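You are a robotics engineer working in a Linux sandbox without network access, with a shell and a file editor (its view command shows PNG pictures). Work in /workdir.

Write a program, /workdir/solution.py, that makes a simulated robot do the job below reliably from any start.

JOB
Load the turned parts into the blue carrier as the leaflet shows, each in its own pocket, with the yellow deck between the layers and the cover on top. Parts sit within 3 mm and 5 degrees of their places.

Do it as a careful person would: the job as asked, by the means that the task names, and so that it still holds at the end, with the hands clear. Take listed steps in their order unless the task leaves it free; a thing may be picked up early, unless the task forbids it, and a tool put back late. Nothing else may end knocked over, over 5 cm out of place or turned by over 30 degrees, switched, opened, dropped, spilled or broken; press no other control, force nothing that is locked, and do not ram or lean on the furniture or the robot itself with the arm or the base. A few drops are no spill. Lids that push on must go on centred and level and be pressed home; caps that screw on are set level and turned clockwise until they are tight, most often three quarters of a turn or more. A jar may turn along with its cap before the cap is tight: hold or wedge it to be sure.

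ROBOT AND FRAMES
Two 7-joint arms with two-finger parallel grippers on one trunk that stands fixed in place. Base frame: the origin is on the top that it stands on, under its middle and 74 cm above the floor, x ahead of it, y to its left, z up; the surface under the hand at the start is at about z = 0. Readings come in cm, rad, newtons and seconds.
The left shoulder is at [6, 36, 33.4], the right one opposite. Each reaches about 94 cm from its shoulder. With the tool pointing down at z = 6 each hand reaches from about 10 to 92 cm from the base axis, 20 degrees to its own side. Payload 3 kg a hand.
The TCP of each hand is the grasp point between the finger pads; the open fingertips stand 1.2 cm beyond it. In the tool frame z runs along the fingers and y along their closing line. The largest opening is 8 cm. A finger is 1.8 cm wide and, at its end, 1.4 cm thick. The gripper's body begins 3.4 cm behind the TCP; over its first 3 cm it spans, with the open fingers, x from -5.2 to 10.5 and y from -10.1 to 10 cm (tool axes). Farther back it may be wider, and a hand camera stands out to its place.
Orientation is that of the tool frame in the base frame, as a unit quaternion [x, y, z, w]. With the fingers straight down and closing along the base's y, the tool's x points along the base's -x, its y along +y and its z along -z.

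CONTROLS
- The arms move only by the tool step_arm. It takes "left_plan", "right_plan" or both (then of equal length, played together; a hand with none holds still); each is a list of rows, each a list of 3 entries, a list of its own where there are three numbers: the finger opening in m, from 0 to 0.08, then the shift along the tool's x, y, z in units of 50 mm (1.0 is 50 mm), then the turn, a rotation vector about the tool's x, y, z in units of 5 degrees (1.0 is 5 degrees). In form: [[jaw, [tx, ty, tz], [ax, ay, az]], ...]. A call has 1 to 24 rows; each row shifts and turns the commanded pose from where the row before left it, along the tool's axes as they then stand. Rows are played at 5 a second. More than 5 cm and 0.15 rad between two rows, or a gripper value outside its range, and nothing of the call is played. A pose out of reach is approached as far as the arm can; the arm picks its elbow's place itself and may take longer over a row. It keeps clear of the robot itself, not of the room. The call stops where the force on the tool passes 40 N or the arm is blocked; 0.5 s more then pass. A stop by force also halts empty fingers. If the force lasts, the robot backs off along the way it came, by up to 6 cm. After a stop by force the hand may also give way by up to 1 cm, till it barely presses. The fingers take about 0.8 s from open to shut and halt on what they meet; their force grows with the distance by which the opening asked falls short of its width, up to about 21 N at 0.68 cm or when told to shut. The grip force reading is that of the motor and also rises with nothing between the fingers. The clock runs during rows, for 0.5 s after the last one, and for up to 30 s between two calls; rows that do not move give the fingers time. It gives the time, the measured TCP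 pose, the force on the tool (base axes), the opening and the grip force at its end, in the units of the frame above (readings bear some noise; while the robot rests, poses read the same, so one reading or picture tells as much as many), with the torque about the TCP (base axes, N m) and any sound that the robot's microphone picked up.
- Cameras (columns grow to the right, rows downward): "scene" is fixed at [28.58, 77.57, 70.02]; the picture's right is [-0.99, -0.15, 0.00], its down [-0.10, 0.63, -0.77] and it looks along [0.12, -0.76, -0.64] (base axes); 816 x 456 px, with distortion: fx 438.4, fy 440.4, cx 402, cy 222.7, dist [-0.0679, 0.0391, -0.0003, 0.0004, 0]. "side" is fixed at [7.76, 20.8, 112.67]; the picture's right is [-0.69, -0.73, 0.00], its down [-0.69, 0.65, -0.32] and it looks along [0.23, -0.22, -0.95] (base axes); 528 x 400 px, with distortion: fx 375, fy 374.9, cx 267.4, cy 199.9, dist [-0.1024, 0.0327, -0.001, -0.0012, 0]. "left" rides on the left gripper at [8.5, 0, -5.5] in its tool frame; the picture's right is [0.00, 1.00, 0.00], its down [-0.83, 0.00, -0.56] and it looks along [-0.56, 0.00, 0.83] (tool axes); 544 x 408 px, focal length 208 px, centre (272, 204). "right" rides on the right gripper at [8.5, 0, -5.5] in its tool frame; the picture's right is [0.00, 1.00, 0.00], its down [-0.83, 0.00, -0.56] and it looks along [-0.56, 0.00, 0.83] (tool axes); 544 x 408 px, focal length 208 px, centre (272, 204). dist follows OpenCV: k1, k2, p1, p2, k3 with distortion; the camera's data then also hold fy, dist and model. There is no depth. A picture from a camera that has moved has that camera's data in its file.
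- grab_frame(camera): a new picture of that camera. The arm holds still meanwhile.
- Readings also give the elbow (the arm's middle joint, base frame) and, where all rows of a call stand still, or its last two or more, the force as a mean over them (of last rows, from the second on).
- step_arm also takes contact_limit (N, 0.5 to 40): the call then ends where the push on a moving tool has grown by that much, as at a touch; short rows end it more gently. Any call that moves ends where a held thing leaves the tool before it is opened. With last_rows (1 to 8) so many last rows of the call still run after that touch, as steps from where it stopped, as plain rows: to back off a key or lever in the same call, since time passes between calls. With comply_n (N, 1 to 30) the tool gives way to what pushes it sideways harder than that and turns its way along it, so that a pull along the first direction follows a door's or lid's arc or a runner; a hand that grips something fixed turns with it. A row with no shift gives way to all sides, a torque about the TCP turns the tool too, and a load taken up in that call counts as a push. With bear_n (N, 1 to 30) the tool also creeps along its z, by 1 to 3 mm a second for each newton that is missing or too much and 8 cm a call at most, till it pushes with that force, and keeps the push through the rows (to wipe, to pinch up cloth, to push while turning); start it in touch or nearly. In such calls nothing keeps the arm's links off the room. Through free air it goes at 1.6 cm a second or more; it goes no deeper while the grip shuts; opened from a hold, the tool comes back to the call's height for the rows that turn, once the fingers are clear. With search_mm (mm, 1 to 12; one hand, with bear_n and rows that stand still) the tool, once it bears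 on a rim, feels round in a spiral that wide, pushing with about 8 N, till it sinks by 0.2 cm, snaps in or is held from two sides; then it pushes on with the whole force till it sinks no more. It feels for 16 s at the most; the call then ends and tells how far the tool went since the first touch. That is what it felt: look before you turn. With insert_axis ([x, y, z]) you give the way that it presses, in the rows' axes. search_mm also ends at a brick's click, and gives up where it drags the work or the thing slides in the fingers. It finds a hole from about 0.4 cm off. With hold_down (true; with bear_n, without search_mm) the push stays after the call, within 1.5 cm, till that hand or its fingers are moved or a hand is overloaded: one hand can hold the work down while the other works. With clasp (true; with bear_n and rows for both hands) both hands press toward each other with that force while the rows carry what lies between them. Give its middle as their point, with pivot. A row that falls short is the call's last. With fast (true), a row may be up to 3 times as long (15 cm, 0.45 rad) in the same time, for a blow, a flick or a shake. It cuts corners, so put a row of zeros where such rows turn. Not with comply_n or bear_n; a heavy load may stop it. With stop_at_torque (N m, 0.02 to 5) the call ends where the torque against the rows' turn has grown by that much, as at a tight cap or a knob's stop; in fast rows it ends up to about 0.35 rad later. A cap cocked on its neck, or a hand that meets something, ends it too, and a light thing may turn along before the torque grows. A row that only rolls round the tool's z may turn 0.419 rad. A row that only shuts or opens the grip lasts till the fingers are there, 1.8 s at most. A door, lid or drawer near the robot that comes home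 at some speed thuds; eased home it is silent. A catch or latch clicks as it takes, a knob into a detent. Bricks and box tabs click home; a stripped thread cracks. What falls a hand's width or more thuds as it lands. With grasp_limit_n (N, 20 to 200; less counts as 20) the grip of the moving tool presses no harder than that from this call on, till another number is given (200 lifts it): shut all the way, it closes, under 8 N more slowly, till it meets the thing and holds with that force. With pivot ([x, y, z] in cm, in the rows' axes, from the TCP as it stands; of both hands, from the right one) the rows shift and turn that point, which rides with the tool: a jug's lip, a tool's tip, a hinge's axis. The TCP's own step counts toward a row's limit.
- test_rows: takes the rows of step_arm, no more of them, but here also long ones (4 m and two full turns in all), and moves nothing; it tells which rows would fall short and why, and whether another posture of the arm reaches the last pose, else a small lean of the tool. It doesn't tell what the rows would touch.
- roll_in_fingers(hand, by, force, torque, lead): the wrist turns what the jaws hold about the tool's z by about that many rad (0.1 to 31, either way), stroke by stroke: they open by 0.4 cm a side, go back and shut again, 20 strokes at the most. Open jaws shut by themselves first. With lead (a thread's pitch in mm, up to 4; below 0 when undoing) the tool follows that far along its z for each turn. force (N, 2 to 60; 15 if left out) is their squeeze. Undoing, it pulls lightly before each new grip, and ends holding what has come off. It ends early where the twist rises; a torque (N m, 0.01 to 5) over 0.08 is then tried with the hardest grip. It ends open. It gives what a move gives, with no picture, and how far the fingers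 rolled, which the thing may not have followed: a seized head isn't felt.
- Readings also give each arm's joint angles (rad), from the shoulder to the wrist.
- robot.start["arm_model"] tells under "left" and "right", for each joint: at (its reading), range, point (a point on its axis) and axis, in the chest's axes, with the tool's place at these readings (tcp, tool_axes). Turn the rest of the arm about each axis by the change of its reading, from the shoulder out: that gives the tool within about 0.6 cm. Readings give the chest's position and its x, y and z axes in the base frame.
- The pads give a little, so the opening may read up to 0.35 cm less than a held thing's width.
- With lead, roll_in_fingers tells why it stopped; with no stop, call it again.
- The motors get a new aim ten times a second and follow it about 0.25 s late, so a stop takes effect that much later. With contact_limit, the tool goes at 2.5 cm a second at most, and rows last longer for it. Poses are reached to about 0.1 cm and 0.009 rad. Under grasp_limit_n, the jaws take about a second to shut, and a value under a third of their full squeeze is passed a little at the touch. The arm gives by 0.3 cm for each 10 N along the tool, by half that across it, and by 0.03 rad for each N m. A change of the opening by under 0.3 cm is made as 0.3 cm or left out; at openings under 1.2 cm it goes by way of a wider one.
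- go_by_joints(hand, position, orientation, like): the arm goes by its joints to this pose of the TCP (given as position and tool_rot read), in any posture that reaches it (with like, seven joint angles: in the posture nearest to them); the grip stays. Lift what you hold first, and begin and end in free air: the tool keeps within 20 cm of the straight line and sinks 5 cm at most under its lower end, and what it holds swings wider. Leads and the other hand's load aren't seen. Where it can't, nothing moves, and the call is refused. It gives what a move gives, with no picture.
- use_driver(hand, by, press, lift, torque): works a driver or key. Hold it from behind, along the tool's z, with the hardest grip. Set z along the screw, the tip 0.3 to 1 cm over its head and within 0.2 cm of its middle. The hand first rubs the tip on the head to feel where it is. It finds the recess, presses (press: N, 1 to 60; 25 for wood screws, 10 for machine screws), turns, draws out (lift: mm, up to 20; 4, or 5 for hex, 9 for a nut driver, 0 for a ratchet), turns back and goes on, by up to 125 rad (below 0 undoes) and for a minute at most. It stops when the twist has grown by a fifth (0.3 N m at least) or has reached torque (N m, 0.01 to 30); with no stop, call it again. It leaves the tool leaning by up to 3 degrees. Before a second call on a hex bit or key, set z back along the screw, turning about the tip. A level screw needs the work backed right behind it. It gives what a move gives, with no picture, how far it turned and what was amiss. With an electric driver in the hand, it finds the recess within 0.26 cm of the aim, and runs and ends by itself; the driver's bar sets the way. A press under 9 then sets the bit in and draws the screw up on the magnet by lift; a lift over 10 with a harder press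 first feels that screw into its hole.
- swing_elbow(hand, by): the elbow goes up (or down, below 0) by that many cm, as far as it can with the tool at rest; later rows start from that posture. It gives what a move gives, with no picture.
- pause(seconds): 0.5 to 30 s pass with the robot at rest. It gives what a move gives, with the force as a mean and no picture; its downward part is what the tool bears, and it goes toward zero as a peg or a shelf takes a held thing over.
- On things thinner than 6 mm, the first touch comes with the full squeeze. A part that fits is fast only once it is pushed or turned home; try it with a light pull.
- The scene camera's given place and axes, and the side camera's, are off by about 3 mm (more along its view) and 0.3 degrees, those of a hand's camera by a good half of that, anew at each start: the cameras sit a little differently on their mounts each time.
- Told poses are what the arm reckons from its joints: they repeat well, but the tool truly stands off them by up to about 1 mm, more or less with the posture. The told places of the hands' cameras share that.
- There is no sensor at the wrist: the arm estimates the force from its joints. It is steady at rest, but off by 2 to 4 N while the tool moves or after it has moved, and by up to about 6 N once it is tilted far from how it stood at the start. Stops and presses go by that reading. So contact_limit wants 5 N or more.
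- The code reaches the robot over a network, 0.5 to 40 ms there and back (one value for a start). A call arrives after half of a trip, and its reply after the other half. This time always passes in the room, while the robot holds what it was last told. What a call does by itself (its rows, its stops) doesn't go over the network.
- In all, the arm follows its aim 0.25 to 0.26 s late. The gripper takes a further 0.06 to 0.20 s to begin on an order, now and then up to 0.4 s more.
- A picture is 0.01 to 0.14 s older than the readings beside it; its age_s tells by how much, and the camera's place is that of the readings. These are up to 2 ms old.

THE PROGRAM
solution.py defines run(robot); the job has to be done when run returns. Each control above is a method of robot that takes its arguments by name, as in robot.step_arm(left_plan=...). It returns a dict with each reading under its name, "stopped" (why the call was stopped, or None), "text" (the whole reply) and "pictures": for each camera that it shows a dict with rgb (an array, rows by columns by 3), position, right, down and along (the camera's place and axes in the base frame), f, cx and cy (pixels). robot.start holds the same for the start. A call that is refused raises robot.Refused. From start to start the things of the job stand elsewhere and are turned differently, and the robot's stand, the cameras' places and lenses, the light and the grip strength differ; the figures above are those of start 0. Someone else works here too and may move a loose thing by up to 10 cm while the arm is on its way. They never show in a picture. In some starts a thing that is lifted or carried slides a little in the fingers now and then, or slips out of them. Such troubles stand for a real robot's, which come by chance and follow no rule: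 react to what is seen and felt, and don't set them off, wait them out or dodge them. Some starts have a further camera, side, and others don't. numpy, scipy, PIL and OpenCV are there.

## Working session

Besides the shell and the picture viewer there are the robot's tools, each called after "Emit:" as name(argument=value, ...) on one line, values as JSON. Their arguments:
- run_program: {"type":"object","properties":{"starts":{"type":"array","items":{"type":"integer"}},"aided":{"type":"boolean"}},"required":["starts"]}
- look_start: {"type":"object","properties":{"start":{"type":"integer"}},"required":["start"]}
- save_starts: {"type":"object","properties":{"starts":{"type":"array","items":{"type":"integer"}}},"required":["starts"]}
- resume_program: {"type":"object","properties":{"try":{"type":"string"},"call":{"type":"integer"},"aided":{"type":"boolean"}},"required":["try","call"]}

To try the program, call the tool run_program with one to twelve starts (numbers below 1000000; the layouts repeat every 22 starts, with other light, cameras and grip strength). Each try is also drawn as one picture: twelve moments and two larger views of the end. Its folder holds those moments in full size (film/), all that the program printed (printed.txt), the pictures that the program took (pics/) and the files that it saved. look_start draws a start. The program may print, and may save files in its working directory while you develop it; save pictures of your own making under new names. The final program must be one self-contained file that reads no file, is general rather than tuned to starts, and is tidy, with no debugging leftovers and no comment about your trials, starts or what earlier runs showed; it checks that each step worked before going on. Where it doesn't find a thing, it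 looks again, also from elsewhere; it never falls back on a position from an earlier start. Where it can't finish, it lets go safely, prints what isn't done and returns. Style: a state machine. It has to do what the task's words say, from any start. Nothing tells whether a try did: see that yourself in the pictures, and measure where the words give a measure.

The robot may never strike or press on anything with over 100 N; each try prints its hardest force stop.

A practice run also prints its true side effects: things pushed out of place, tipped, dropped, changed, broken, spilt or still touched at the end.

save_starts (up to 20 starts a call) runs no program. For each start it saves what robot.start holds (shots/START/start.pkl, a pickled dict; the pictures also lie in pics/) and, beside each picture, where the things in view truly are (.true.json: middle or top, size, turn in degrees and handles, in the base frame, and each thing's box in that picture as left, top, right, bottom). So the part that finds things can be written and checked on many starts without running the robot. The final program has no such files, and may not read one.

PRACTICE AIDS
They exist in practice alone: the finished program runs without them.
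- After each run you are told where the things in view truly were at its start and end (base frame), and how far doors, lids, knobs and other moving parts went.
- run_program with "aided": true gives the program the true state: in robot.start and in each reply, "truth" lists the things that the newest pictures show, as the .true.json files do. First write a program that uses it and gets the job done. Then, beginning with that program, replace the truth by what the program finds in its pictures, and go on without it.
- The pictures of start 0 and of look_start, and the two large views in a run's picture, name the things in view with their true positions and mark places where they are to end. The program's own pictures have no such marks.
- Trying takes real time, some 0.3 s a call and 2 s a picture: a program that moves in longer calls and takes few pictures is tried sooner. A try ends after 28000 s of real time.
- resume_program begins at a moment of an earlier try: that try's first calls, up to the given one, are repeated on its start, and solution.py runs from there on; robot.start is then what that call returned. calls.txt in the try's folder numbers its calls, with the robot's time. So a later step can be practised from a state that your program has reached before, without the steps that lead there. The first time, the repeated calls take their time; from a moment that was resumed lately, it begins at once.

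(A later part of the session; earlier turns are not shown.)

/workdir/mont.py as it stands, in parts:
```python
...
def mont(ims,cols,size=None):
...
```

Emit:
run_program(starts=[200,201,202,203,204,205,206,207,208,209,210,211])

```text
start 200: the program ran to its end; ended at 699 s after 497 calls; force stops 0; side effects: none; picture: runs/020_start200/film.png
truly, at the start (base frame, cm): yellow middle deck middle [50.4, 3.4, 1.8], turned -88.0 degrees; blue carrier cover middle [49.5, -40.6, 1.5], turned -91.0 degrees; large turned spacer middle [13.1, -15.1, 2.5], turned 23.0 degrees; bored bush middle [25.4, 24.3, 1.8], turned -35.0 degrees; large turned spacer middle [37.6, 30.5, 2.5], turned -63.0 degrees; stepped spigot middle [19.4, -1.5, 1.8], turned 11.0 degrees; large turned spacer middle [22.6, 5.4, 2.5], turned 45.0 degrees; bored bush middle [31.4, -70.5, 1.8], turned 145.0 degrees; large turned spacer middle [28.8, -41.1, 2.5], turned -36.0 degrees; bored bush middle [47.0, 24.5, 1.8], turned 159.0 degrees; large turned spacer middle [35.1, -53.9, 2.5], turned 131.0 degrees; stepped spigot middle [15.8, -22.4, 1.8], turned 174.0 degrees; large turned spacer middle [18.4, -60.7, 2.5], turned 165.0 degrees; bored bush middle [14.1, -49.2, 1.8], turned -110.0 degrees; leaflet middle [69.9, -17.0, 13.3], turned -89.0 degrees; ear defenders middle [66.0, 34.0, 4.1], turned -70.0 degrees
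truly, at the end (base frame, cm): yellow middle deck middle [31.5, -20.1, 8.1], turned -90.0 degrees; blue carrier cover middle [31.5, -20.0, 12.0], turned -90.0 degrees; large turned spacer middle [27.5, -20.0, 3.6], turned 16.0 degrees; bored bush middle [35.5, -27.2, 8.5], turned 48.0 degrees; large turned spacer middle [27.5, -12.8, 3.6], turned -94.0 degrees; stepped spigot middle [35.6, -20.1, 8.5], turned 101.0 degrees; large turned spacer middle [35.5, -20.1, 3.6], turned 165.0 degrees; bored bush middle [35.6, -12.9, 8.5], turned 161.0 degrees; large turned spacer middle [27.6, -27.2, 3.6], turned 129.0 degrees; bored bush middle [27.6, -12.9, 8.5], turned 84.0 degrees; large turned spacer middle [35.5, -27.3, 3.6], turned 42.0 degrees; stepped spigot middle [27.5, -20.1, 8.5], turned 77.0 degrees; large turned spacer middle [35.6, -12.9, 3.6], turned -22.0 degrees; bored bush middle [27.5, -27.4, 8.5], turned -35.0 degrees; brass pusher star middle [30.3, 100.0, 0.7], turned -90.0 degrees; tee handle hex key middle [41.5, 107.5, 6.7], turned -90.0 degrees
The carrier is loaded and covered.

start 201: the program ran to its end; ended at 683 s after 476 calls; force stops 0; side effects: none; picture: runs/020_start201/film.png
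truly, at the start (base frame, cm): yellow middle deck middle [50.8, 0.1, 1.8], turned -90.0 degrees; blue carrier cover middle [48.7, -35.0, 1.5], turned -89.0 degrees; large turned spacer middle [7.8, -6.7, 2.5], turned 85.0 degrees; bored bush middle [9.0, 4.5, 1.8], turned -90.0 degrees; large turned spacer middle [45.0, 20.4, 2.5], turned -79.0 degrees; stepped spigot middle [24.4, 10.9, 1.8], turned 65.0 degrees; large turned spacer middle [43.6, 29.6, 2.5], turned 18.0 degrees; bored bush middle [34.2, -40.3, 1.8], turned -96.0 degrees; large turned spacer middle [26.5, -46.1, 2.5], turned 89.0 degrees; bored bush middle [33.9, 8.6, 1.8], turned -117.0 degrees; large turned spacer middle [17.8, -47.2, 2.5], turned 132.0 degrees; stepped spigot middle [25.7, -52.6, 1.8], turned 132.0 degrees; large turned spacer middle [39.9, -66.6, 2.5], turned 98.0 degrees; bored bush middle [25.4, -61.4, 1.8], turned 3.0 degrees; blue carrier base middle [31.5, -20.0, 6.1], turned -90.0 degrees; leaflet middle [69.9, -23.1, 13.3], turned -90.0 degrees
truly, at the end (base frame, cm): yellow middle deck middle [31.5, -20.1, 8.1], turned -90.0 degrees; blue carrier cover middle [31.5, -20.1, 12.0], turned -90.0 degrees; bored bush middle [27.4, -27.3, 8.5], turned -151.0 degrees; large turned spacer middle [27.4, -20.0, 3.6], turned -169.0 degrees; stepped spigot middle [27.4, -20.1, 8.5], turned 12.0 degrees; large turned spacer middle [35.5, -20.0, 3.6], turned 70.0 degrees; bored bush middle [35.4, -27.2, 8.5], turned -28.0 degrees; large turned spacer middle [35.5, -12.7, 3.6], turned 44.0 degrees; bored bush middle [27.5, -12.9, 8.5], turned -170.0 degrees; large turned spacer middle [27.4, -27.2, 3.6], turned -153.0 degrees; stepped spigot middle [35.5, -20.1, 8.5], turned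 169.0 degrees; large turned spacer middle [35.5, -27.3, 3.6], turned 90.0 degrees; bored bush middle [35.5, -12.9, 8.5], turned -154.0 degrees; brass pusher star middle [30.3, 100.0, 0.7], turned -90.0 degrees; tee handle hex key middle [41.5, 107.5, 6.7], turned -90.0 degrees
The carrier is loaded and covered.

start 202: the program ran to its end; ended at 706 s after 487 calls; force stops 0; side effects: none; picture: runs/020_start202/film.png
truly, at the start (base frame, cm): yellow middle deck middle [50.5, 6.3, 1.8], turned -91.0 degrees; blue carrier cover middle [50.3, -25.5, 1.5], turned -92.0 degrees; large turned spacer middle [26.9, 11.2, 2.5], turned 144.0 degrees; bored bush middle [13.3, -2.3, 1.8], turned -81.0 degrees; large turned spacer middle [26.3, 24.6, 2.5], turned 10.0 degrees; stepped spigot middle [36.8, 37.0, 1.8], turned 29.0 degrees; large turned spacer middle [16.3, 23.0, 2.5], turned 153.0 degrees; bored bush middle [32.1, -35.0, 1.8], turned -134.0 degrees; large turned spacer middle [42.8, -45.7, 2.5], turned -165.0 degrees; bored bush middle [38.4, 24.3, 1.8], turned -54.0 degrees; large turned spacer middle [14.7, -22.2, 2.5], turned 1.0 degrees; stepped spigot middle [34.0, -47.5, 1.8], turned 59.0 degrees; large turned spacer middle [25.4, -45.1, 2.5], turned 82.0 degrees; bored bush middle [24.0, -31.3, 1.8], turned 57.0 degrees; leaflet middle [70.9, -4.4, 13.3], turned -89.0 degrees; ear defenders middle [66.0, 44.0, 4.1], turned -70.0 degrees
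truly, at the end (base frame, cm): yellow middle deck middle [31.5, -10.0, 8.1], turned -90.0 degrees; blue carrier cover middle [31.5, -9.9, 12.0], turned -90.0 degrees; large turned spacer middle [27.5, -17.3, 3.6], turned 92.0 degrees; bored bush middle [27.5, -2.7, 8.5], turned -148.0 degrees; large turned spacer middle [35.5, -2.7, 3.6], turned -35.0 degrees; stepped spigot middle [27.5, -10.0, 8.5], turned 157.0 degrees; large turned spacer middle [35.5, -17.1, 3.6], turned -94.0 degrees; bored bush middle [35.5, -17.1, 8.5], turned -97.0 degrees; large turned spacer middle [35.6, -10.0, 3.6], turned -150.0 degrees; bored bush middle [35.5, -2.7, 8.5], turned -24.0 degrees; large turned spacer middle [27.4, -10.0, 3.6], turned 30.0 degrees; stepped spigot middle [35.6, -10.0, 8.5], turned 81.0 degrees; large turned spacer middle [27.5, -2.8, 3.6], turned -135.0 degrees; bored bush middle [27.6, -17.2, 8.5], turned 163.0 degrees
The carrier is loaded and covered.

start 203: the program ran to its end; ended at 724 s after 504 calls; force stops 0; side effects: none; picture: runs/020_start203/film.png
truly, at the start (base frame, cm): yellow middle deck middle [49.1, 13.9, 1.8], turned -96.0 degrees; blue carrier cover middle [49.3, -27.0, 1.5], turned -94.0 degrees; large turned spacer middle [10.9, -1.6, 2.5], turned -114.0 degrees; bored bush middle [22.8, 23.0, 1.8], turned 14.0 degrees; large turned spacer middle [29.2, 39.2, 2.5], turned 33.0 degrees; stepped spigot middle [35.7, 13.8, 1.8], turned 69.0 degrees; large turned spacer middle [13.8, 21.0, 2.5], turned -50.0 degrees; bored bush middle [32.1, -41.1, 1.8], turned 92.0 degrees; large turned spacer middle [31.8, -31.1, 2.5], turned 153.0 degrees; bored bush middle [32.2, 23.0, 1.8], turned 47.0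 degrees; large turned spacer middle [12.8, -16.6, 2.5], turned -24.0 degrees; stepped spigot middle [21.0, -26.9, 1.8], turned -4.0 degrees; large turned spacer middle [35.2, -57.7, 2.5], turned -117.0 degrees; bored bush middle [17.3, -49.3, 1.8], turned -83.0 degrees; ear defenders middle [66.0, 44.0, 4.1], turned -70.0 degrees; leaflet middle [69.7, -15.8, 13.3], turned -88.0 degrees
truly, at the end (base frame, cm): yellow middle deck middle [31.5, -9.9, 8.1], turned -90.0 degrees; blue carrier cover middle [31.6, -10.0, 12.0], turned 90.0 degrees; large turned spacer middle [35.5, -2.9, 3.6], turned -159.0 degrees; bored bush middle [27.5, -2.7, 8.5], turned -54.0 degrees; large turned spacer middle [27.5, -17.2, 3.6], turned 77.0 degrees; stepped spigot middle [35.5, -9.9, 8.5], turned 17.0 degrees; large turned spacer middle [27.6, -2.8, 3.6], turned -127.0 degrees; bored bush middle [35.6, -17.0, 8.5], turned -172.0 degrees; large turned spacer middle [35.5, -17.2, 3.6], turned -87.0 degrees; bored bush middle [35.5, -2.7, 8.5], turned 16.0 degrees; large turned spacer middle [27.5, -10.1, 3.6], turned -9.0 degrees; stepped spigot middle [27.6, -9.9, 8.5], turned -95.0 degrees; large turned spacer middle [35.6, -10.0, 3.6], turned -64.0 degrees; bored bush middle [27.6, -17.1, 8.5], turned 111.0 degrees
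The carrier is loaded and covered.

start 204: the program ran to its end; ended at 732 s after 520 calls; force stops 0; side effects: none; picture: runs/020_start204/film.png
truly, at the start (base frame, cm): yellow middle deck middle [50.2, 30.5, 1.8], turned -85.0 degrees; blue carrier cover middle [49.5, -6.1, 1.5], turned -86.0 degrees; large turned spacer middle [20.5, 29.4, 2.5], turned -114.0 degrees; bored bush middle [31.1, 32.8, 1.8], turned -10.0 degrees; large turned spacer middle [12.2, 54.1, 2.5], turned 55.0 degrees; stepped spigot middle [39.9, 51.6, 1.8], turned -35.0 degrees; large turned spacer middle [28.9, 45.1, 2.5], turned 10.0 degrees; bored bush middle [15.8, 5.3, 1.8], turned 83.0 degrees; large turned spacer middle [26.7, -14.0, 2.5], turned 86.0 degrees; bored bush middle [47.7, 51.5, 1.8], turned -59.0 degrees; large turned spacer middle [34.2, -26.6, 2.5], turned -141.0 degrees; stepped spigot middle [17.6, -27.8, 1.8], turned -49.0 degrees; large turned spacer middle [9.0, -6.1, 2.5], turned 133.0 degrees; bored bush middle [28.7, -35.2, 1.8], turned 162.0 degrees; leaflet middle [70.8, 8.3, 13.3], turned -88.0 degrees; ear defenders middle [66.0, 64.0, 4.1], turned -70.0 degrees
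truly, at the end (base frame, cm): yellow middle deck middle [31.5, 10.0, 8.1], turned -90.0 degrees; blue carrier cover middle [31.5, 10.1, 12.0], turned -90.0 degrees; large turned spacer middle [35.5, 2.7, 3.6], turned -175.0 degrees; bored bush middle [35.6, 17.2, 8.5], turned -55.0 degrees; large turned spacer middle [27.5, 17.2, 3.6], turned -162.0 degrees; stepped spigot middle [35.5, 10.0, 8.5], turned 35.0 degrees; large turned spacer middle [35.5, 17.2, 3.6], turned -80.0 degrees; bored bush middle [27.4, 2.9, 8.5], turned 97.0 degrees; large turned spacer middle [35.5, 10.0, 3.6], turned 123.0 degrees; bored bush middle [35.5, 2.7, 8.5], turned -157.0 degrees; large turned spacer middle [27.4, 9.9, 3.6], turned 136.0 degrees; large turned spacer middle [27.5, 2.8, 3.6], turned -100.0 degrees; bored bush middle [27.6, 17.3, 8.5], turned 7.0 degrees
The carrier is loaded and covered.

start 205: the program ran to its end; ended at 702 s after 506 calls; force stops 0; side effects: none; picture: runs/020_start205/film.png
truly, at the start (base frame, cm): yellow middle deck middle [50.3, 31.8, 1.8], turned -89.0 degrees; blue carrier cover middle [48.6, -7.7, 1.5], turned -88.0 degrees; large turned spacer middle [41.7, 54.0, 2.5], turned 172.0 degrees; bored bush middle [15.1, 20.7, 1.8], turned 90.0 degrees; large turned spacer middle [30.7, 33.1, 2.5], turned 31.0 degrees; stepped spigot middle [29.1, 49.0, 1.8], turned -3.0 degrees; large turned spacer middle [21.9, 53.3, 2.5], turned 47.0 degrees; bored bush middle [17.7, 12.9, 1.8], turned -33.0 degrees; large turned spacer middle [17.0, -0.2, 2.5], turned 44.0 degrees; bored bush middle [31.0, 42.0, 1.8], turned -104.0 degrees; large turned spacer middle [21.2, -32.7, 2.5], turned 41.0 degrees; stepped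 spigot middle [27.1, -16.6, 1.8], turned 69.0 degrees; large turned spacer middle [35.2, -22.4, 2.5], turned -16.0 degrees; bored bush middle [53.3, -26.8, 1.8], turned -160.0 degrees; leaflet middle [69.9, 13.2, 13.3], turned -88.0 degrees; ear defenders middle [66.0, 64.0, 4.1], turned -70.0 degrees
truly, at the end (base frame, cm): yellow middle deck middle [31.5, 10.0, 8.1], turned -90.0 degrees; blue carrier cover middle [31.5, 10.1, 12.0], turned -90.0 degrees; large turned spacer middle [35.5, 10.1, 3.6], turned 59.0 degrees; bored bush middle [27.5, 2.8, 8.5], turned 119.0 degrees; large turned spacer middle [27.5, 2.8, 3.6], turned 69.0 degrees; stepped spigot middle [35.5, 10.0, 8.5], turned -60.0 degrees; large turned spacer middle [35.6, 17.2, 3.6], turned -73.0 degrees; bored bush middle [35.5, 17.3, 8.5], turned -33.0 degrees; large turned spacer middle [27.6, 10.0, 3.6], turned 13.0 degrees; bored bush middle [35.4, 2.9, 8.5], turned -110.0 degrees; large turned spacer middle [35.4, 2.7, 3.6], turned -162.0 degrees; stepped spigot middle [27.6, 10.1, 8.5], turned 153.0 degrees; large turned spacer middle [27.5, 17.2, 3.6], turned -39.0 degrees; bored bush middle [27.5, 17.2, 8.5], turned -136.0 degrees
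The carrier is loaded and covered.

start 206: the program ran to its end; ended at 724 s after 519 calls; force stops 0; side effects: none; picture: runs/020_start206/film.png
truly, at the start (base frame, cm): yellow middle deck middle [43.5, 0.4, 1.8], turned -90.0 degrees; blue carrier cover middle [43.3, -32.3, 1.5], turned -94.0 degrees; large turned spacer middle [10.8, 4.0, 2.5], turned -88.0 degrees; bored bush middle [2.5, 17.7, 1.8], turned 83.0 degrees; large turned spacer middle [31.3, 29.0, 2.5], turned 70.0 degrees; stepped spigot middle [17.9, 9.9, 1.8], turned -125.0 degrees; large turned spacer middle [3.2, 10.5, 2.5], turned 81.0 degrees; bored bush middle [21.8, -32.9, 1.8], turned -87.0 degrees; large turned spacer middle [17.1, -47.5, 2.5], turned 156.0 degrees; bored bush middle [41.0, 27.3, 1.8], turned 104.0 degrees; large turned spacer middle [24.1, -58.4, 2.5], turned -32.0 degrees; stepped spigot middle [27.6, -47.9, 1.8], turned 62.0 degrees; large turned spacer middle [9.3, -57.9, 2.5], turned 3.0 degrees; bored bush middle [42.9, -53.7, 1.8], turned 53.0 degrees; leaflet middle [63.8, -19.3, 13.3], turned -89.0 degrees; blue carrier base middle [26.5, -15.0, 6.1], turned -90.0 degrees
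truly, at the end (base frame, cm): yellow middle deck middle [26.5, -15.1, 8.1], turned -90.0 degrees; blue carrier cover middle [26.5, -15.1, 12.0], turned -90.0 degrees; large turned spacer middle [30.5, -22.2, 3.6], turned -65.0 degrees; bored bush middle [22.5, -22.4, 8.5], turned -37.0 degrees; large turned spacer middle [22.5, -15.0, 3.6], turned 122.0 degrees; stepped spigot middle [30.4, -15.1, 8.5], turned 174.0 degrees; large turned spacer middle [22.5, -22.2, 3.6], turned 179.0 degrees; bored bush middle [30.6, -7.9, 8.5], turned 77.0 degrees; large turned spacer middle [22.5, -7.9, 3.6], turned -76.0 degrees; bored bush middle [30.5, -22.4, 8.5], turned 142.0 degrees; large turned spacer middle [30.5, -15.0, 3.6], turned 80.0 degrees; stepped spigot middle [22.6, -15.1, 8.5], turned 76.0 degrees; large turned spacer middle [30.5, -7.9, 3.6], turned 123.0 degrees; bored bush middle [22.5, -7.8, 8.5], turned 38.0 degrees
The carrier is loaded and covered.

start 207: the program ran to its end; ended at 729 s after 508 calls; force stops 0; side effects: none; picture: runs/020_start207/film.png
truly, at the start (base frame, cm): yellow middle deck middle [49.9, -6.5, 1.8], turned -89.0 degrees; blue carrier cover middle [50.6, -40.7, 1.5], turned -91.0 degrees; large turned spacer middle [27.8, 0.7, 2.5], turned 36.0 degrees; bored bush middle [44.1, 21.5, 1.8], turned 103.0 degrees; large turned spacer middle [13.2, 19.9, 2.5], turned 107.0 degrees; stepped spigot middle [23.4, 21.0, 1.8], turned 86.0 degrees; large turned spacer middle [10.3, -0.1, 2.5], turned 105.0 degrees; bored bush middle [28.3, -49.4, 1.8], turned 85.0 degrees; large turned spacer middle [14.2, -19.0, 2.5], turned 65.0 degrees; bored bush middle [35.0, 0.9, 1.8], turned 95.0 degrees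; large turned spacer middle [22.7, -41.0, 2.5], turned -141.0 degrees; stepped spigot middle [29.9, -42.7, 1.8], turned 165.0 degrees; large turned spacer middle [36.6, -53.1, 2.5], turned 22.0 degrees; bored bush middle [33.1, -71.0, 1.8], turned 6.0 degrees; ear defenders middle [66.0, 34.0, 4.1], turned -70.0 degrees; blue carrier base middle [31.5, -20.0, 6.1], turned -90.0 degrees
truly, at the end (base frame, cm): yellow middle deck middle [31.4, -20.0, 8.1], turned -90.0 degrees; blue carrier cover middle [31.4, -20.1, 12.0], turned -90.0 degrees; large turned spacer middle [27.5, -20.0, 3.6], turned -61.0 degrees; bored bush middle [27.4, -12.9, 8.5], turned 29.0 degrees; large turned spacer middle [35.5, -12.8, 3.6], turned 144.0 degrees; stepped spigot middle [35.4, -20.0, 8.5], turned -56.0 degrees; large turned spacer middle [27.5, -12.9, 3.6], turned -88.0 degrees; bored bush middle [27.4, -27.2, 8.5], turned 93.0 degrees; large turned spacer middle [35.5, -20.0, 3.6], turned 65.0 degrees; bored bush middle [35.5, -27.2, 8.5], turned 102.0 degrees; large turned spacer middle [27.5, -27.3, 3.6], turned 123.0 degrees; stepped spigot middle [27.4, -20.1, 8.5], turned -135.0 degrees; large turned spacer middle [35.5, -27.3, 3.6], turned -7.0 degrees; bored bush middle [35.4, -12.7, 8.5], turned -159.0 degrees
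The carrier is loaded and covered.

start 208: the program ran to its end; ended at 613 s after 452 calls; force stops 0; side effects: none; picture: runs/020_start208/film.png
truly, at the start (base frame, cm): yellow middle deck middle [48.5, 5.8, 1.8], turned -90.0 degrees; blue carrier cover middle [49.6, -28.9, 1.5], turned -92.0 degrees; large turned spacer middle [36.1, 24.4, 2.5], turned 21.0 degrees; bored bush middle [19.9, 22.1, 1.8], turned -146.0 degrees; large turned spacer middle [39.8, 33.9, 2.5], turned 110.0 degrees; stepped spigot middle [22.5, 14.2, 1.8], turned 20.0 degrees; large turned spacer middle [47.2, 29.2, 2.5], turned -80.0 degrees; bored bush middle [35.4, -61.3, 1.8], turned 67.0 degrees; large turned spacer middle [26.2, -37.6, 2.5], turned 26.0 degrees; bored bush middle [29.3, 9.6, 1.8], turned 119.0 degrees; large turned spacer middle [46.9, -57.9, 2.5], turned -87.0 degrees; stepped spigot middle [50.5, -48.7, 1.8], turned 4.0 degrees; large turned spacer middle [35.7, -47.0, 2.5], turned 59.0 degrees; bored bush middle [18.5, -41.6, 1.8], turned -34.0 degrees; leaflet middle [69.8, -16.8, 13.3], turned -93.0 degrees; ear defenders middle [66.0, 44.0, 4.1], turned -70.0 degrees
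truly, at the end (base frame, cm): yellow middle deck middle [31.5, -9.9, 8.1], turned -90.0 degrees; blue carrier cover middle [31.6, -10.0, 12.0], turned -90.0 degrees; large turned spacer middle [35.6, -10.0, 3.6], turned 74.0 degrees; bored bush middle [27.6, -2.7, 8.5], turned 177.0 degrees; large turned spacer middle [27.6, -17.2, 3.6], turned 140.0 degrees; stepped spigot middle [35.6, -9.9, 8.5], turned -130.0 degrees; large turned spacer middle [27.5, -10.0, 3.6], turned -177.0 degrees; bored bush middle [35.5, -2.7, 8.5], turned 60.0 degrees; large turned spacer middle [35.5, -17.2, 3.6], turned 26.0 degrees; bored bush middle [35.6, -17.1, 8.5], turned 45.0 degrees; large turned spacer middle [35.5, -2.9, 3.6], turned 63.0 degrees; stepped spigot middle [27.6, -9.9, 8.5], turned 107.0 degrees; large turned spacer middle [27.5, -2.7, 3.6], turned 74.0 degrees; bored bush middle [27.6, -17.2, 8.5], turned 138.0 degrees
The carrier is loaded and covered.

start 209: the program ran to its end; ended at 727 s after 509 calls; force stops 0; side effects: none; picture: runs/020_start209/film.png
truly, at the start (base frame, cm): yellow middle deck middle [49.5, -3.5, 1.8], turned -86.0 degrees; blue carrier cover middle [49.7, -34.2, 1.5], turned 84.0 degrees; large turned spacer middle [38.5, 18.0, 2.5], turned -21.0 degrees; bored bush middle [20.1, 8.6, 1.8], turned 33.0 degrees; large turned spacer middle [11.3, -7.1, 2.5], turned -77.0 degrees; stepped spigot middle [46.6, 27.0, 1.8], turned -154.0 degrees; large turned spacer middle [10.5, 13.7, 2.5], turned 11.0 degrees; bored bush middle [15.6, -22.8, 1.8], turned 47.0 degrees; large turned spacer middle [51.3, -55.3, 2.5], turned 163.0 degrees; bored bush middle [29.7, 2.9, 1.8], turned -26.0 degrees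; large turned spacer middle [23.1, -67.8, 2.5], turned -135.0 degrees; stepped spigot middle [8.4, -55.4, 1.8], turned -88.0 degrees; large turned spacer middle [33.5, -69.9, 2.5], turned 42.0 degrees; bored bush middle [29.2, -42.5, 1.8], turned -100.0 degrees; leaflet middle [69.8, -13.3, 13.3], turned -90.0 degrees; blue carrier base middle [31.5, -20.0, 6.1], turned -90.0 degrees
truly, at the end (base frame, cm): yellow middle deck middle [31.5, -20.1, 8.1], turned -90.0 degrees; blue carrier cover middle [31.6, -20.0, 12.0], turned 90.0 degrees; large turned spacer middle [27.6, -20.0, 3.6], turned -103.0 degrees; bored bush middle [35.5, -27.2, 8.5], turned -49.0 degrees; large turned spacer middle [27.5, -27.2, 3.6], turned -33.0 degrees; stepped spigot middle [35.6, -20.1, 8.5], turned -131.0 degrees; large turned spacer middle [27.5, -12.9, 3.6], turned 131.0 degrees; bored bush middle [27.5, -27.2, 8.5], turned 2.0 degrees; large turned spacer middle [35.5, -20.0, 3.6], turned -159.0 degrees; bored bush middle [27.6, -12.9, 8.5], turned -49.0 degrees; large turned spacer middle [35.5, -12.9, 3.6], turned 7.0 degrees; stepped spigot middle [27.6, -20.0, 8.5], turned -13.0 degrees; large turned spacer middle [35.5, -27.2, 3.6], turned 13.0 degrees
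The carrier is loaded and covered.

start 210: the program ran to its end; ended at 625 s after 461 calls; force stops 0; side effects: none; picture: runs/020_start210/film.png
truly, at the start (base frame, cm): yellow middle deck middle [50.3, 26.9, 1.8], turned -90.0 degrees; blue carrier cover middle [49.8, -7.9, 1.5], turned -93.0 degrees; large turned spacer middle [14.4, 12.6, 2.5], turned -124.0 degrees; bored bush middle [38.5, 42.9, 1.8], turned 146.0 degrees; large turned spacer middle [30.1, 60.9, 2.5], turned 114.0 degrees; stepped spigot middle [26.6, 41.5, 1.8], turned -120.0 degrees; large turned spacer middle [38.0, 34.4, 2.5], turned 86.0 degrees; bored bush middle [34.5, -18.7, 1.8], turned -74.0 degrees; large turned spacer middle [26.9, -10.1, 2.5], turned 58.0 degrees; bored bush middle [33.5, 49.9, 1.8], turned -19.0 degrees; large turned spacer middle [24.4, -42.1, 2.5], turned 61.0 degrees; stepped spigot middle [19.2, -18.9, 1.8], turned -178.0 degrees; large turned spacer middle [10.3, -14.8, 2.5], turned -169.0 degrees; bored bush middle [12.4, 3.7, 1.8], turned 175.0 degrees; leaflet middle [70.0, 15.2, 13.3], turned -87.0 degrees; blue carrier base middle [31.5, 10.0, 6.1], turned -90.0 degrees
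truly, at the end (base frame, cm): yellow middle deck middle [31.5, 9.9, 8.1], turned -90.0 degrees; blue carrier cover middle [31.5, 9.9, 12.0], turned -90.0 degrees; large turned spacer middle [27.5, 17.3, 3.6], turned -35.0 degrees; bored bush middle [27.6, 2.7, 8.5], turned 4.0 degrees; large turned spacer middle [27.5, 10.0, 3.6], turned -74.0 degrees; stepped spigot middle [27.6, 9.9, 8.5], turned -135.0 degrees; large turned spacer middle [35.5, 2.7, 3.6], turned 153.0 degrees; bored bush middle [35.5, 2.8, 8.5], turned -179.0 degrees; large turned spacer middle [35.6, 9.9, 3.6], turned 88.0 degrees; bored bush middle [27.6, 17.2, 8.5], turned -132.0 degrees; large turned spacer middle [27.4, 2.8, 3.6], turned -134.0 degrees; stepped spigot middle [35.5, 9.9, 8.5], turned -59.0 degrees; large turned spacer middle [35.5, 17.2, 3.6], turned 71.0 degrees; bored bush middle [35.6, 17.0, 8.5], turned -140.0 degrees
The carrier is loaded and covered.

start 211: the program ran to its end; ended at 712 s after 483 calls; force stops 0; side effects: none; picture: runs/020_start211/film.png
truly, at the start (base frame, cm): yellow middle deck middle [50.4, 27.6, 1.8], turned -87.0 degrees; blue carrier cover middle [50.4, -6.8, 1.5], turned -97.0 degrees; large turned spacer middle [17.4, 45.3, 2.5], turned 67.0 degrees; bored bush middle [23.0, 59.7, 1.8], turned 46.0 degrees; large turned spacer middle [30.3, 46.1, 2.5], turned 118.0 degrees; stepped spigot middle [13.6, 12.4, 1.8], turned 90.0 degrees; large turned spacer middle [46.0, 49.2, 2.5], turned 64.0 degrees; bored bush middle [27.1, -9.3, 1.8], turned 162.0 degrees; large turned spacer middle [46.7, -37.5, 2.5], turned 128.0 degrees; bored bush middle [32.2, 36.4, 1.8], turned -129.0 degrees; large turned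 spacer middle [16.3, -1.4, 2.5], turned -138.0 degrees; stepped spigot middle [19.9, 10.1, 1.8], turned 3.0 degrees; large turned spacer middle [35.4, -30.8, 2.5], turned 122.0 degrees; bored bush middle [23.4, -18.5, 1.8], turned 67.0 degrees; leaflet middle [71.5, 12.5, 13.3], turned -89.0 degrees; blue carrier base middle [31.5, 10.0, 6.1], turned -90.0 degrees
truly, at the end (base frame, cm): yellow middle deck middle [31.5, 10.0, 8.1], turned -90.0 degrees; blue carrier cover middle [31.6, 10.0, 12.0], turned -90.0 degrees; large turned spacer middle [35.5, 17.2, 3.6], turned 29.0 degrees; bored bush middle [35.6, 17.1, 8.5], turned -8.0 degrees; large turned spacer middle [27.6, 2.8, 3.6], turned -2.0 degrees; stepped spigot middle [27.6, 10.0, 8.5], turned 134.0 degrees; large turned spacer middle [35.5, 10.1, 3.6], turned -41.0 degrees; bored bush middle [27.5, 17.1, 8.5], turned -168.0 degrees; large turned spacer middle [27.5, 10.0, 3.6], turned -128.0 degrees; bored bush middle [27.6, 2.8, 8.5], turned 36.0 degrees; stepped spigot middle [35.6, 10.1, 8.5], turned -5.0 degrees; large turned spacer middle [35.6, 2.8, 3.6], turned -156.0 degrees; bored bush middle [35.6, 2.8, 8.5], turned 82.0 degrees
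The carrier is loaded and covered.
```

```bash
cd /workdir && cmp solution.py tmp/final_v1.py && echo same; ls runs/020_start201 runs/020_start201/film; ls runs/020_start201/pics | grep png | tr '\n' ' ' | cut -c1-1800; echo; head -30 runs/020_start201/calls.txt | cut -c1-200; cat mont.py
```

```text
same
runs/020_start201:
calls.txt
film
film.png
pics
printed.txt
solution.py

runs/020_start201/film:
00_0s.png
01_25s.png
02_64s.png
03_93s.png
04_121s.png
05_156s.png
06_220s.png
07_280s.png
08_359s.png
09_445s.png
10_612s.png
11_683s.png
000_left.png 000_right.png 000_scene.png 000_side.png 010_left.png 014_left.png 017_left.png 021_left.png 028_right.png 032_right.png 035_right.png 039_right.png 047_left.png 052_left.png 059_left.png 063_left.png 072_left.png 077_left.png 082_left.png 089_left.png 093_left.png 102_left.png 110_right.png 114_right.png 121_right.png 125_right.png 134_right.png 139_right.png 143_right.png 150_right.png 154_right.png 162_right.png 171_left.png 175_left.png 180_left.png 183_left.png 188_left.png 192_left.png 199_left.png 202_left.png 211_left.png 218_right.png 222_right.png 235_right.png 243_left.png 247_left.png 256_left.png 259_left.png 268_left.png 272_left.png 275_left.png 278_left.png 283_left.png 287_left.png 293_left.png 297_left.png 305_left.png 309_left.png 313_left.png 316_left.png 320_left.png 324_left.png 331_left.png 334_left.png 342_left.png 346_left.png 351_left.png 357_left.png 360_left.png 368_left.png 375_right.png 379_right.png 385_right.png 388_right.png 397_right.png 401_right.png 405_right.png 411_right.png 415_right.png 423_right.png 427_right.png 431_right.png 438_right.png 441_right.png 449_right.png 453_right.png 457_right.png 464_right.png 467_right.png 475_right.png 479_right.png 482_right.png 485_right.png 489_right.png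 494_right.png 500_right.png 503_right.png 511_right.png 515_right.png 518_right.png 521_right.png 

1 1.3 s step_arm
2 2.2 s step_arm
3 3.3 s step_arm
4 4.0 s step_arm
5 4.8 s step_arm
6 7.5 s go_by_joints
7 9.3 s go_by_joints
8 10.3 s pause
9 10.3 s grab_frame
10 12.7 s go_by_joints
11 13.7 s pause
12 13.7 s grab_frame
13 16.4 s go_by_joints
14 17.4 s pause
15 17.4 s grab_frame
16 19.6 s go_by_joints
17 20.6 s pause
18 20.6 s grab_frame
19 21.4 s step_arm
20 22.5 s go_by_joints
21 25.0 s go_by_joints
22 27.4 s go_by_joints
23 28.4 s pause
24 28.4 s grab_frame
25 30.0 s go_by_joints
26 31.0 s pause
27 31.0 s grab_frame
28 33.0 s go_by_joints
29 34.0 s pause
30 34.0 s grab_frame
import pickle,sys,cv2,numpy as np
def load(s): return pickle.load(open(f'shots/{s}/start.pkl','rb'))
def mont(ims,cols,size=None):
    if size is None: size=(max(i.shape[1] for i in ims),max(i.shape[0] for i in ims))
    rows=(len(ims)+cols-1)//cols
    out=np.zeros((rows*size[1],cols*size[0],3),np.uint8)
    for k,i in enumerate(ims):
        s=min(size[0]/i.shape[1],size[1]/i.shape[0])
        j=cv2.resize(i,(int(i.shape[1]*s),int(i.shape[0]*s)),interpolation=cv2.INTER_AREA if s<1 else cv2.INTER_CUBIC)
        out[k//cols*size[1]:k//cols*size[1]+j.shape[0],k%cols*size[0]:k%cols*size[0]+j.shape[1]]=j
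    return out
if __name__=='__main__':
    cam=sys.argv[1]; a,b=int(sys.argv[2]),int(sys.argv[3])
    ims=[]
    for s in range(a,b):
        d=load(s)
        if cam in d['pictures']:
            im=d['pictures'][cam]['rgb'][:,:,::-1].copy()
            cv2.putText(im,str(s),(5,25),0,0.9,(0,255,0),2); ims.append(im)
    cv2.imwrite(sys.argv[4],mont(ims,3,(660,440)))
```

View /workdir/runs/020_start204/film.png

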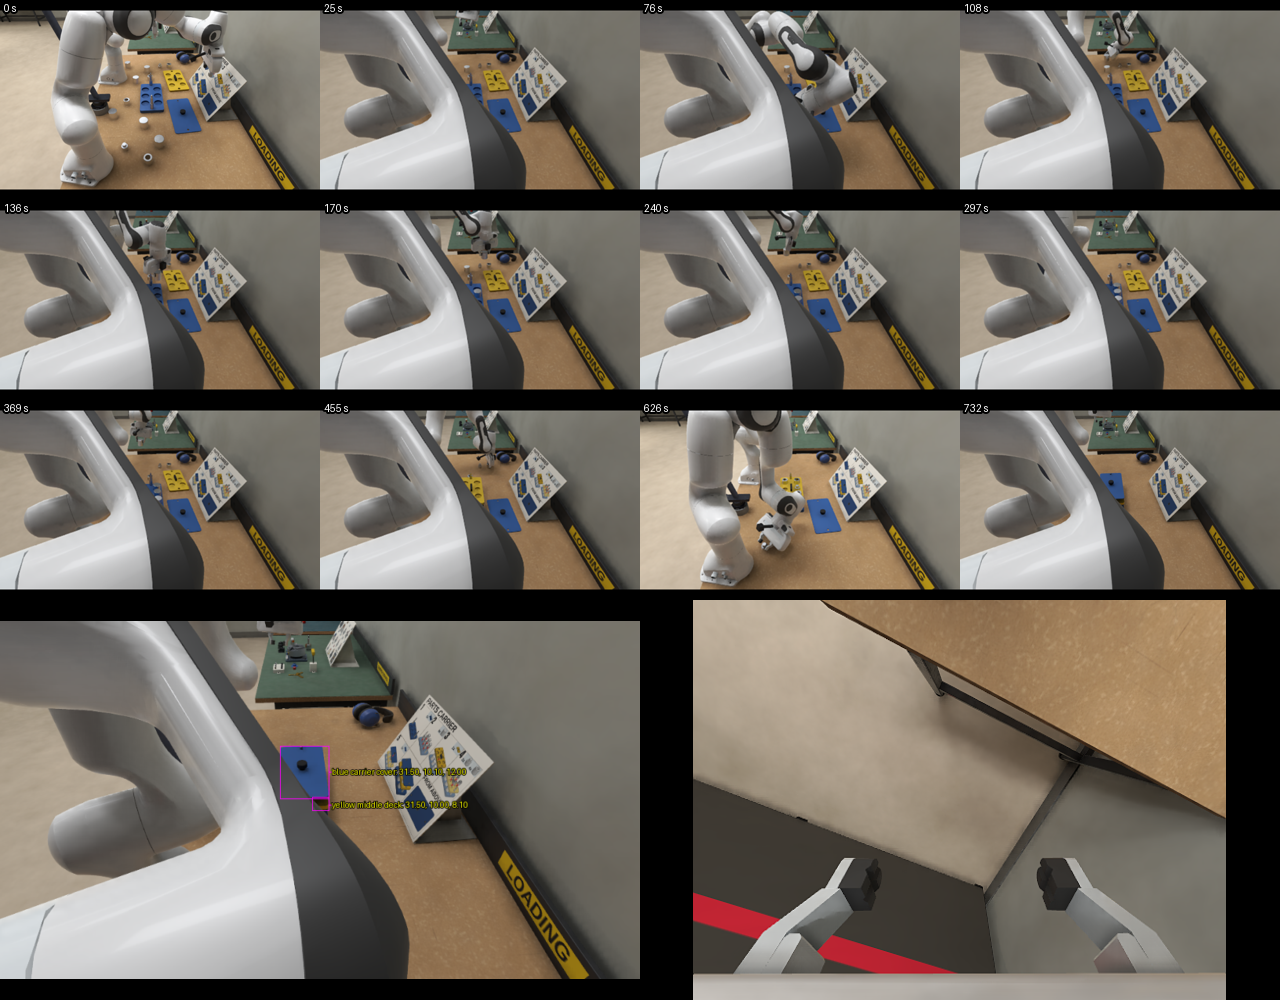

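```bash
cd /workdir && cat > chk.py <<'E'
import sys,glob,cv2,re,os
from mont import mont
def triples(run):
    """groups of pictures taken with only go_by_joints between them"""
    L=[l.split() for l in open(f'runs/{run}/calls.txt') if l[0].isdigit()]
    pics=sorted(p for p in glob.glob(f'runs/{run}/pics/*.png') if not os.path.basename(p).startswith('000'))
    groups=[];cur=[];k=0
    for l in L:
        if l[3]=='grab_frame': cur.append((pics[k],float(l[1]))); k+=1
        elif l[3]=='step_arm':
            if len(cur)>=3: groups.append(cur)
            cur=[]
    if len(cur)>=3: groups.append(cur)
    return groups
if __name__=='__main__':
    ims=[]
    for run in sys.argv[1:]:
        G=triples(run); print(run,[(len(g),int(g[0][1])) for g in G])
        for g in G[2:]:
            im=cv2.imread(g[-2][0]); cv2.putText(im,run[-3:]+' %ds'%g[-2][1],(5,25),0,0.9,(0,255,0),2); ims.append(im)
    cv2.imwrite('tmp/chk.png',mont(ims,4,(400,300)))
E
python chk.py $(ls runs | grep ^020); python chk.py 020_start201 020_start204
```

```text
020_start200 [(4, 10), (4, 28), (3, 360), (3, 405), (3, 645), (3, 687)]
020_start201 [(4, 10), (4, 28), (3, 371), (3, 420), (3, 632), (3, 672)]
020_start202 [(4, 9), (4, 27), (3, 128), (3, 332), (3, 380), (3, 641), (3, 695)]
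020_start203 [(4, 10), (4, 28), (3, 335), (3, 390), (3, 436), (3, 667), (3, 712)]
020_start204 [(4, 14), (4, 32), (3, 66), (3, 275), (3, 392), (3, 435), (3, 679), (3, 720)]
020_start205 [(4, 12), (4, 29), (3, 347), (3, 395), (3, 421), (3, 649), (3, 690)]
020_start206 [(4, 12), (4, 29), (3, 380), (3, 425), (3, 667), (3, 712)]
020_start207 [(4, 10), (4, 27), (3, 364), (3, 410), (3, 649), (3, 677), (3, 718)]
020_start208 [(4, 10), (4, 28), (3, 268), (3, 314), (3, 561), (3, 602)]
020_start209 [(4, 9), (4, 27), (3, 312), (3, 362), (3, 407), (3, 671), (3, 715)]
020_start210 [(4, 12), (4, 29), (3, 318), (3, 367), (3, 569), (3, 615)]
020_start211 [(4, 14), (4, 31), (3, 108), (3, 361), (3, 407), (3, 659), (3, 700)]
020_start201 [(4, 10), (4, 28), (3, 371), (3, 420), (3, 632), (3, 672)]
020_start204 [(4, 14), (4, 32), (3, 66), (3, 275), (3, 392), (3, 435), (3, 679), (3, 720)]
```

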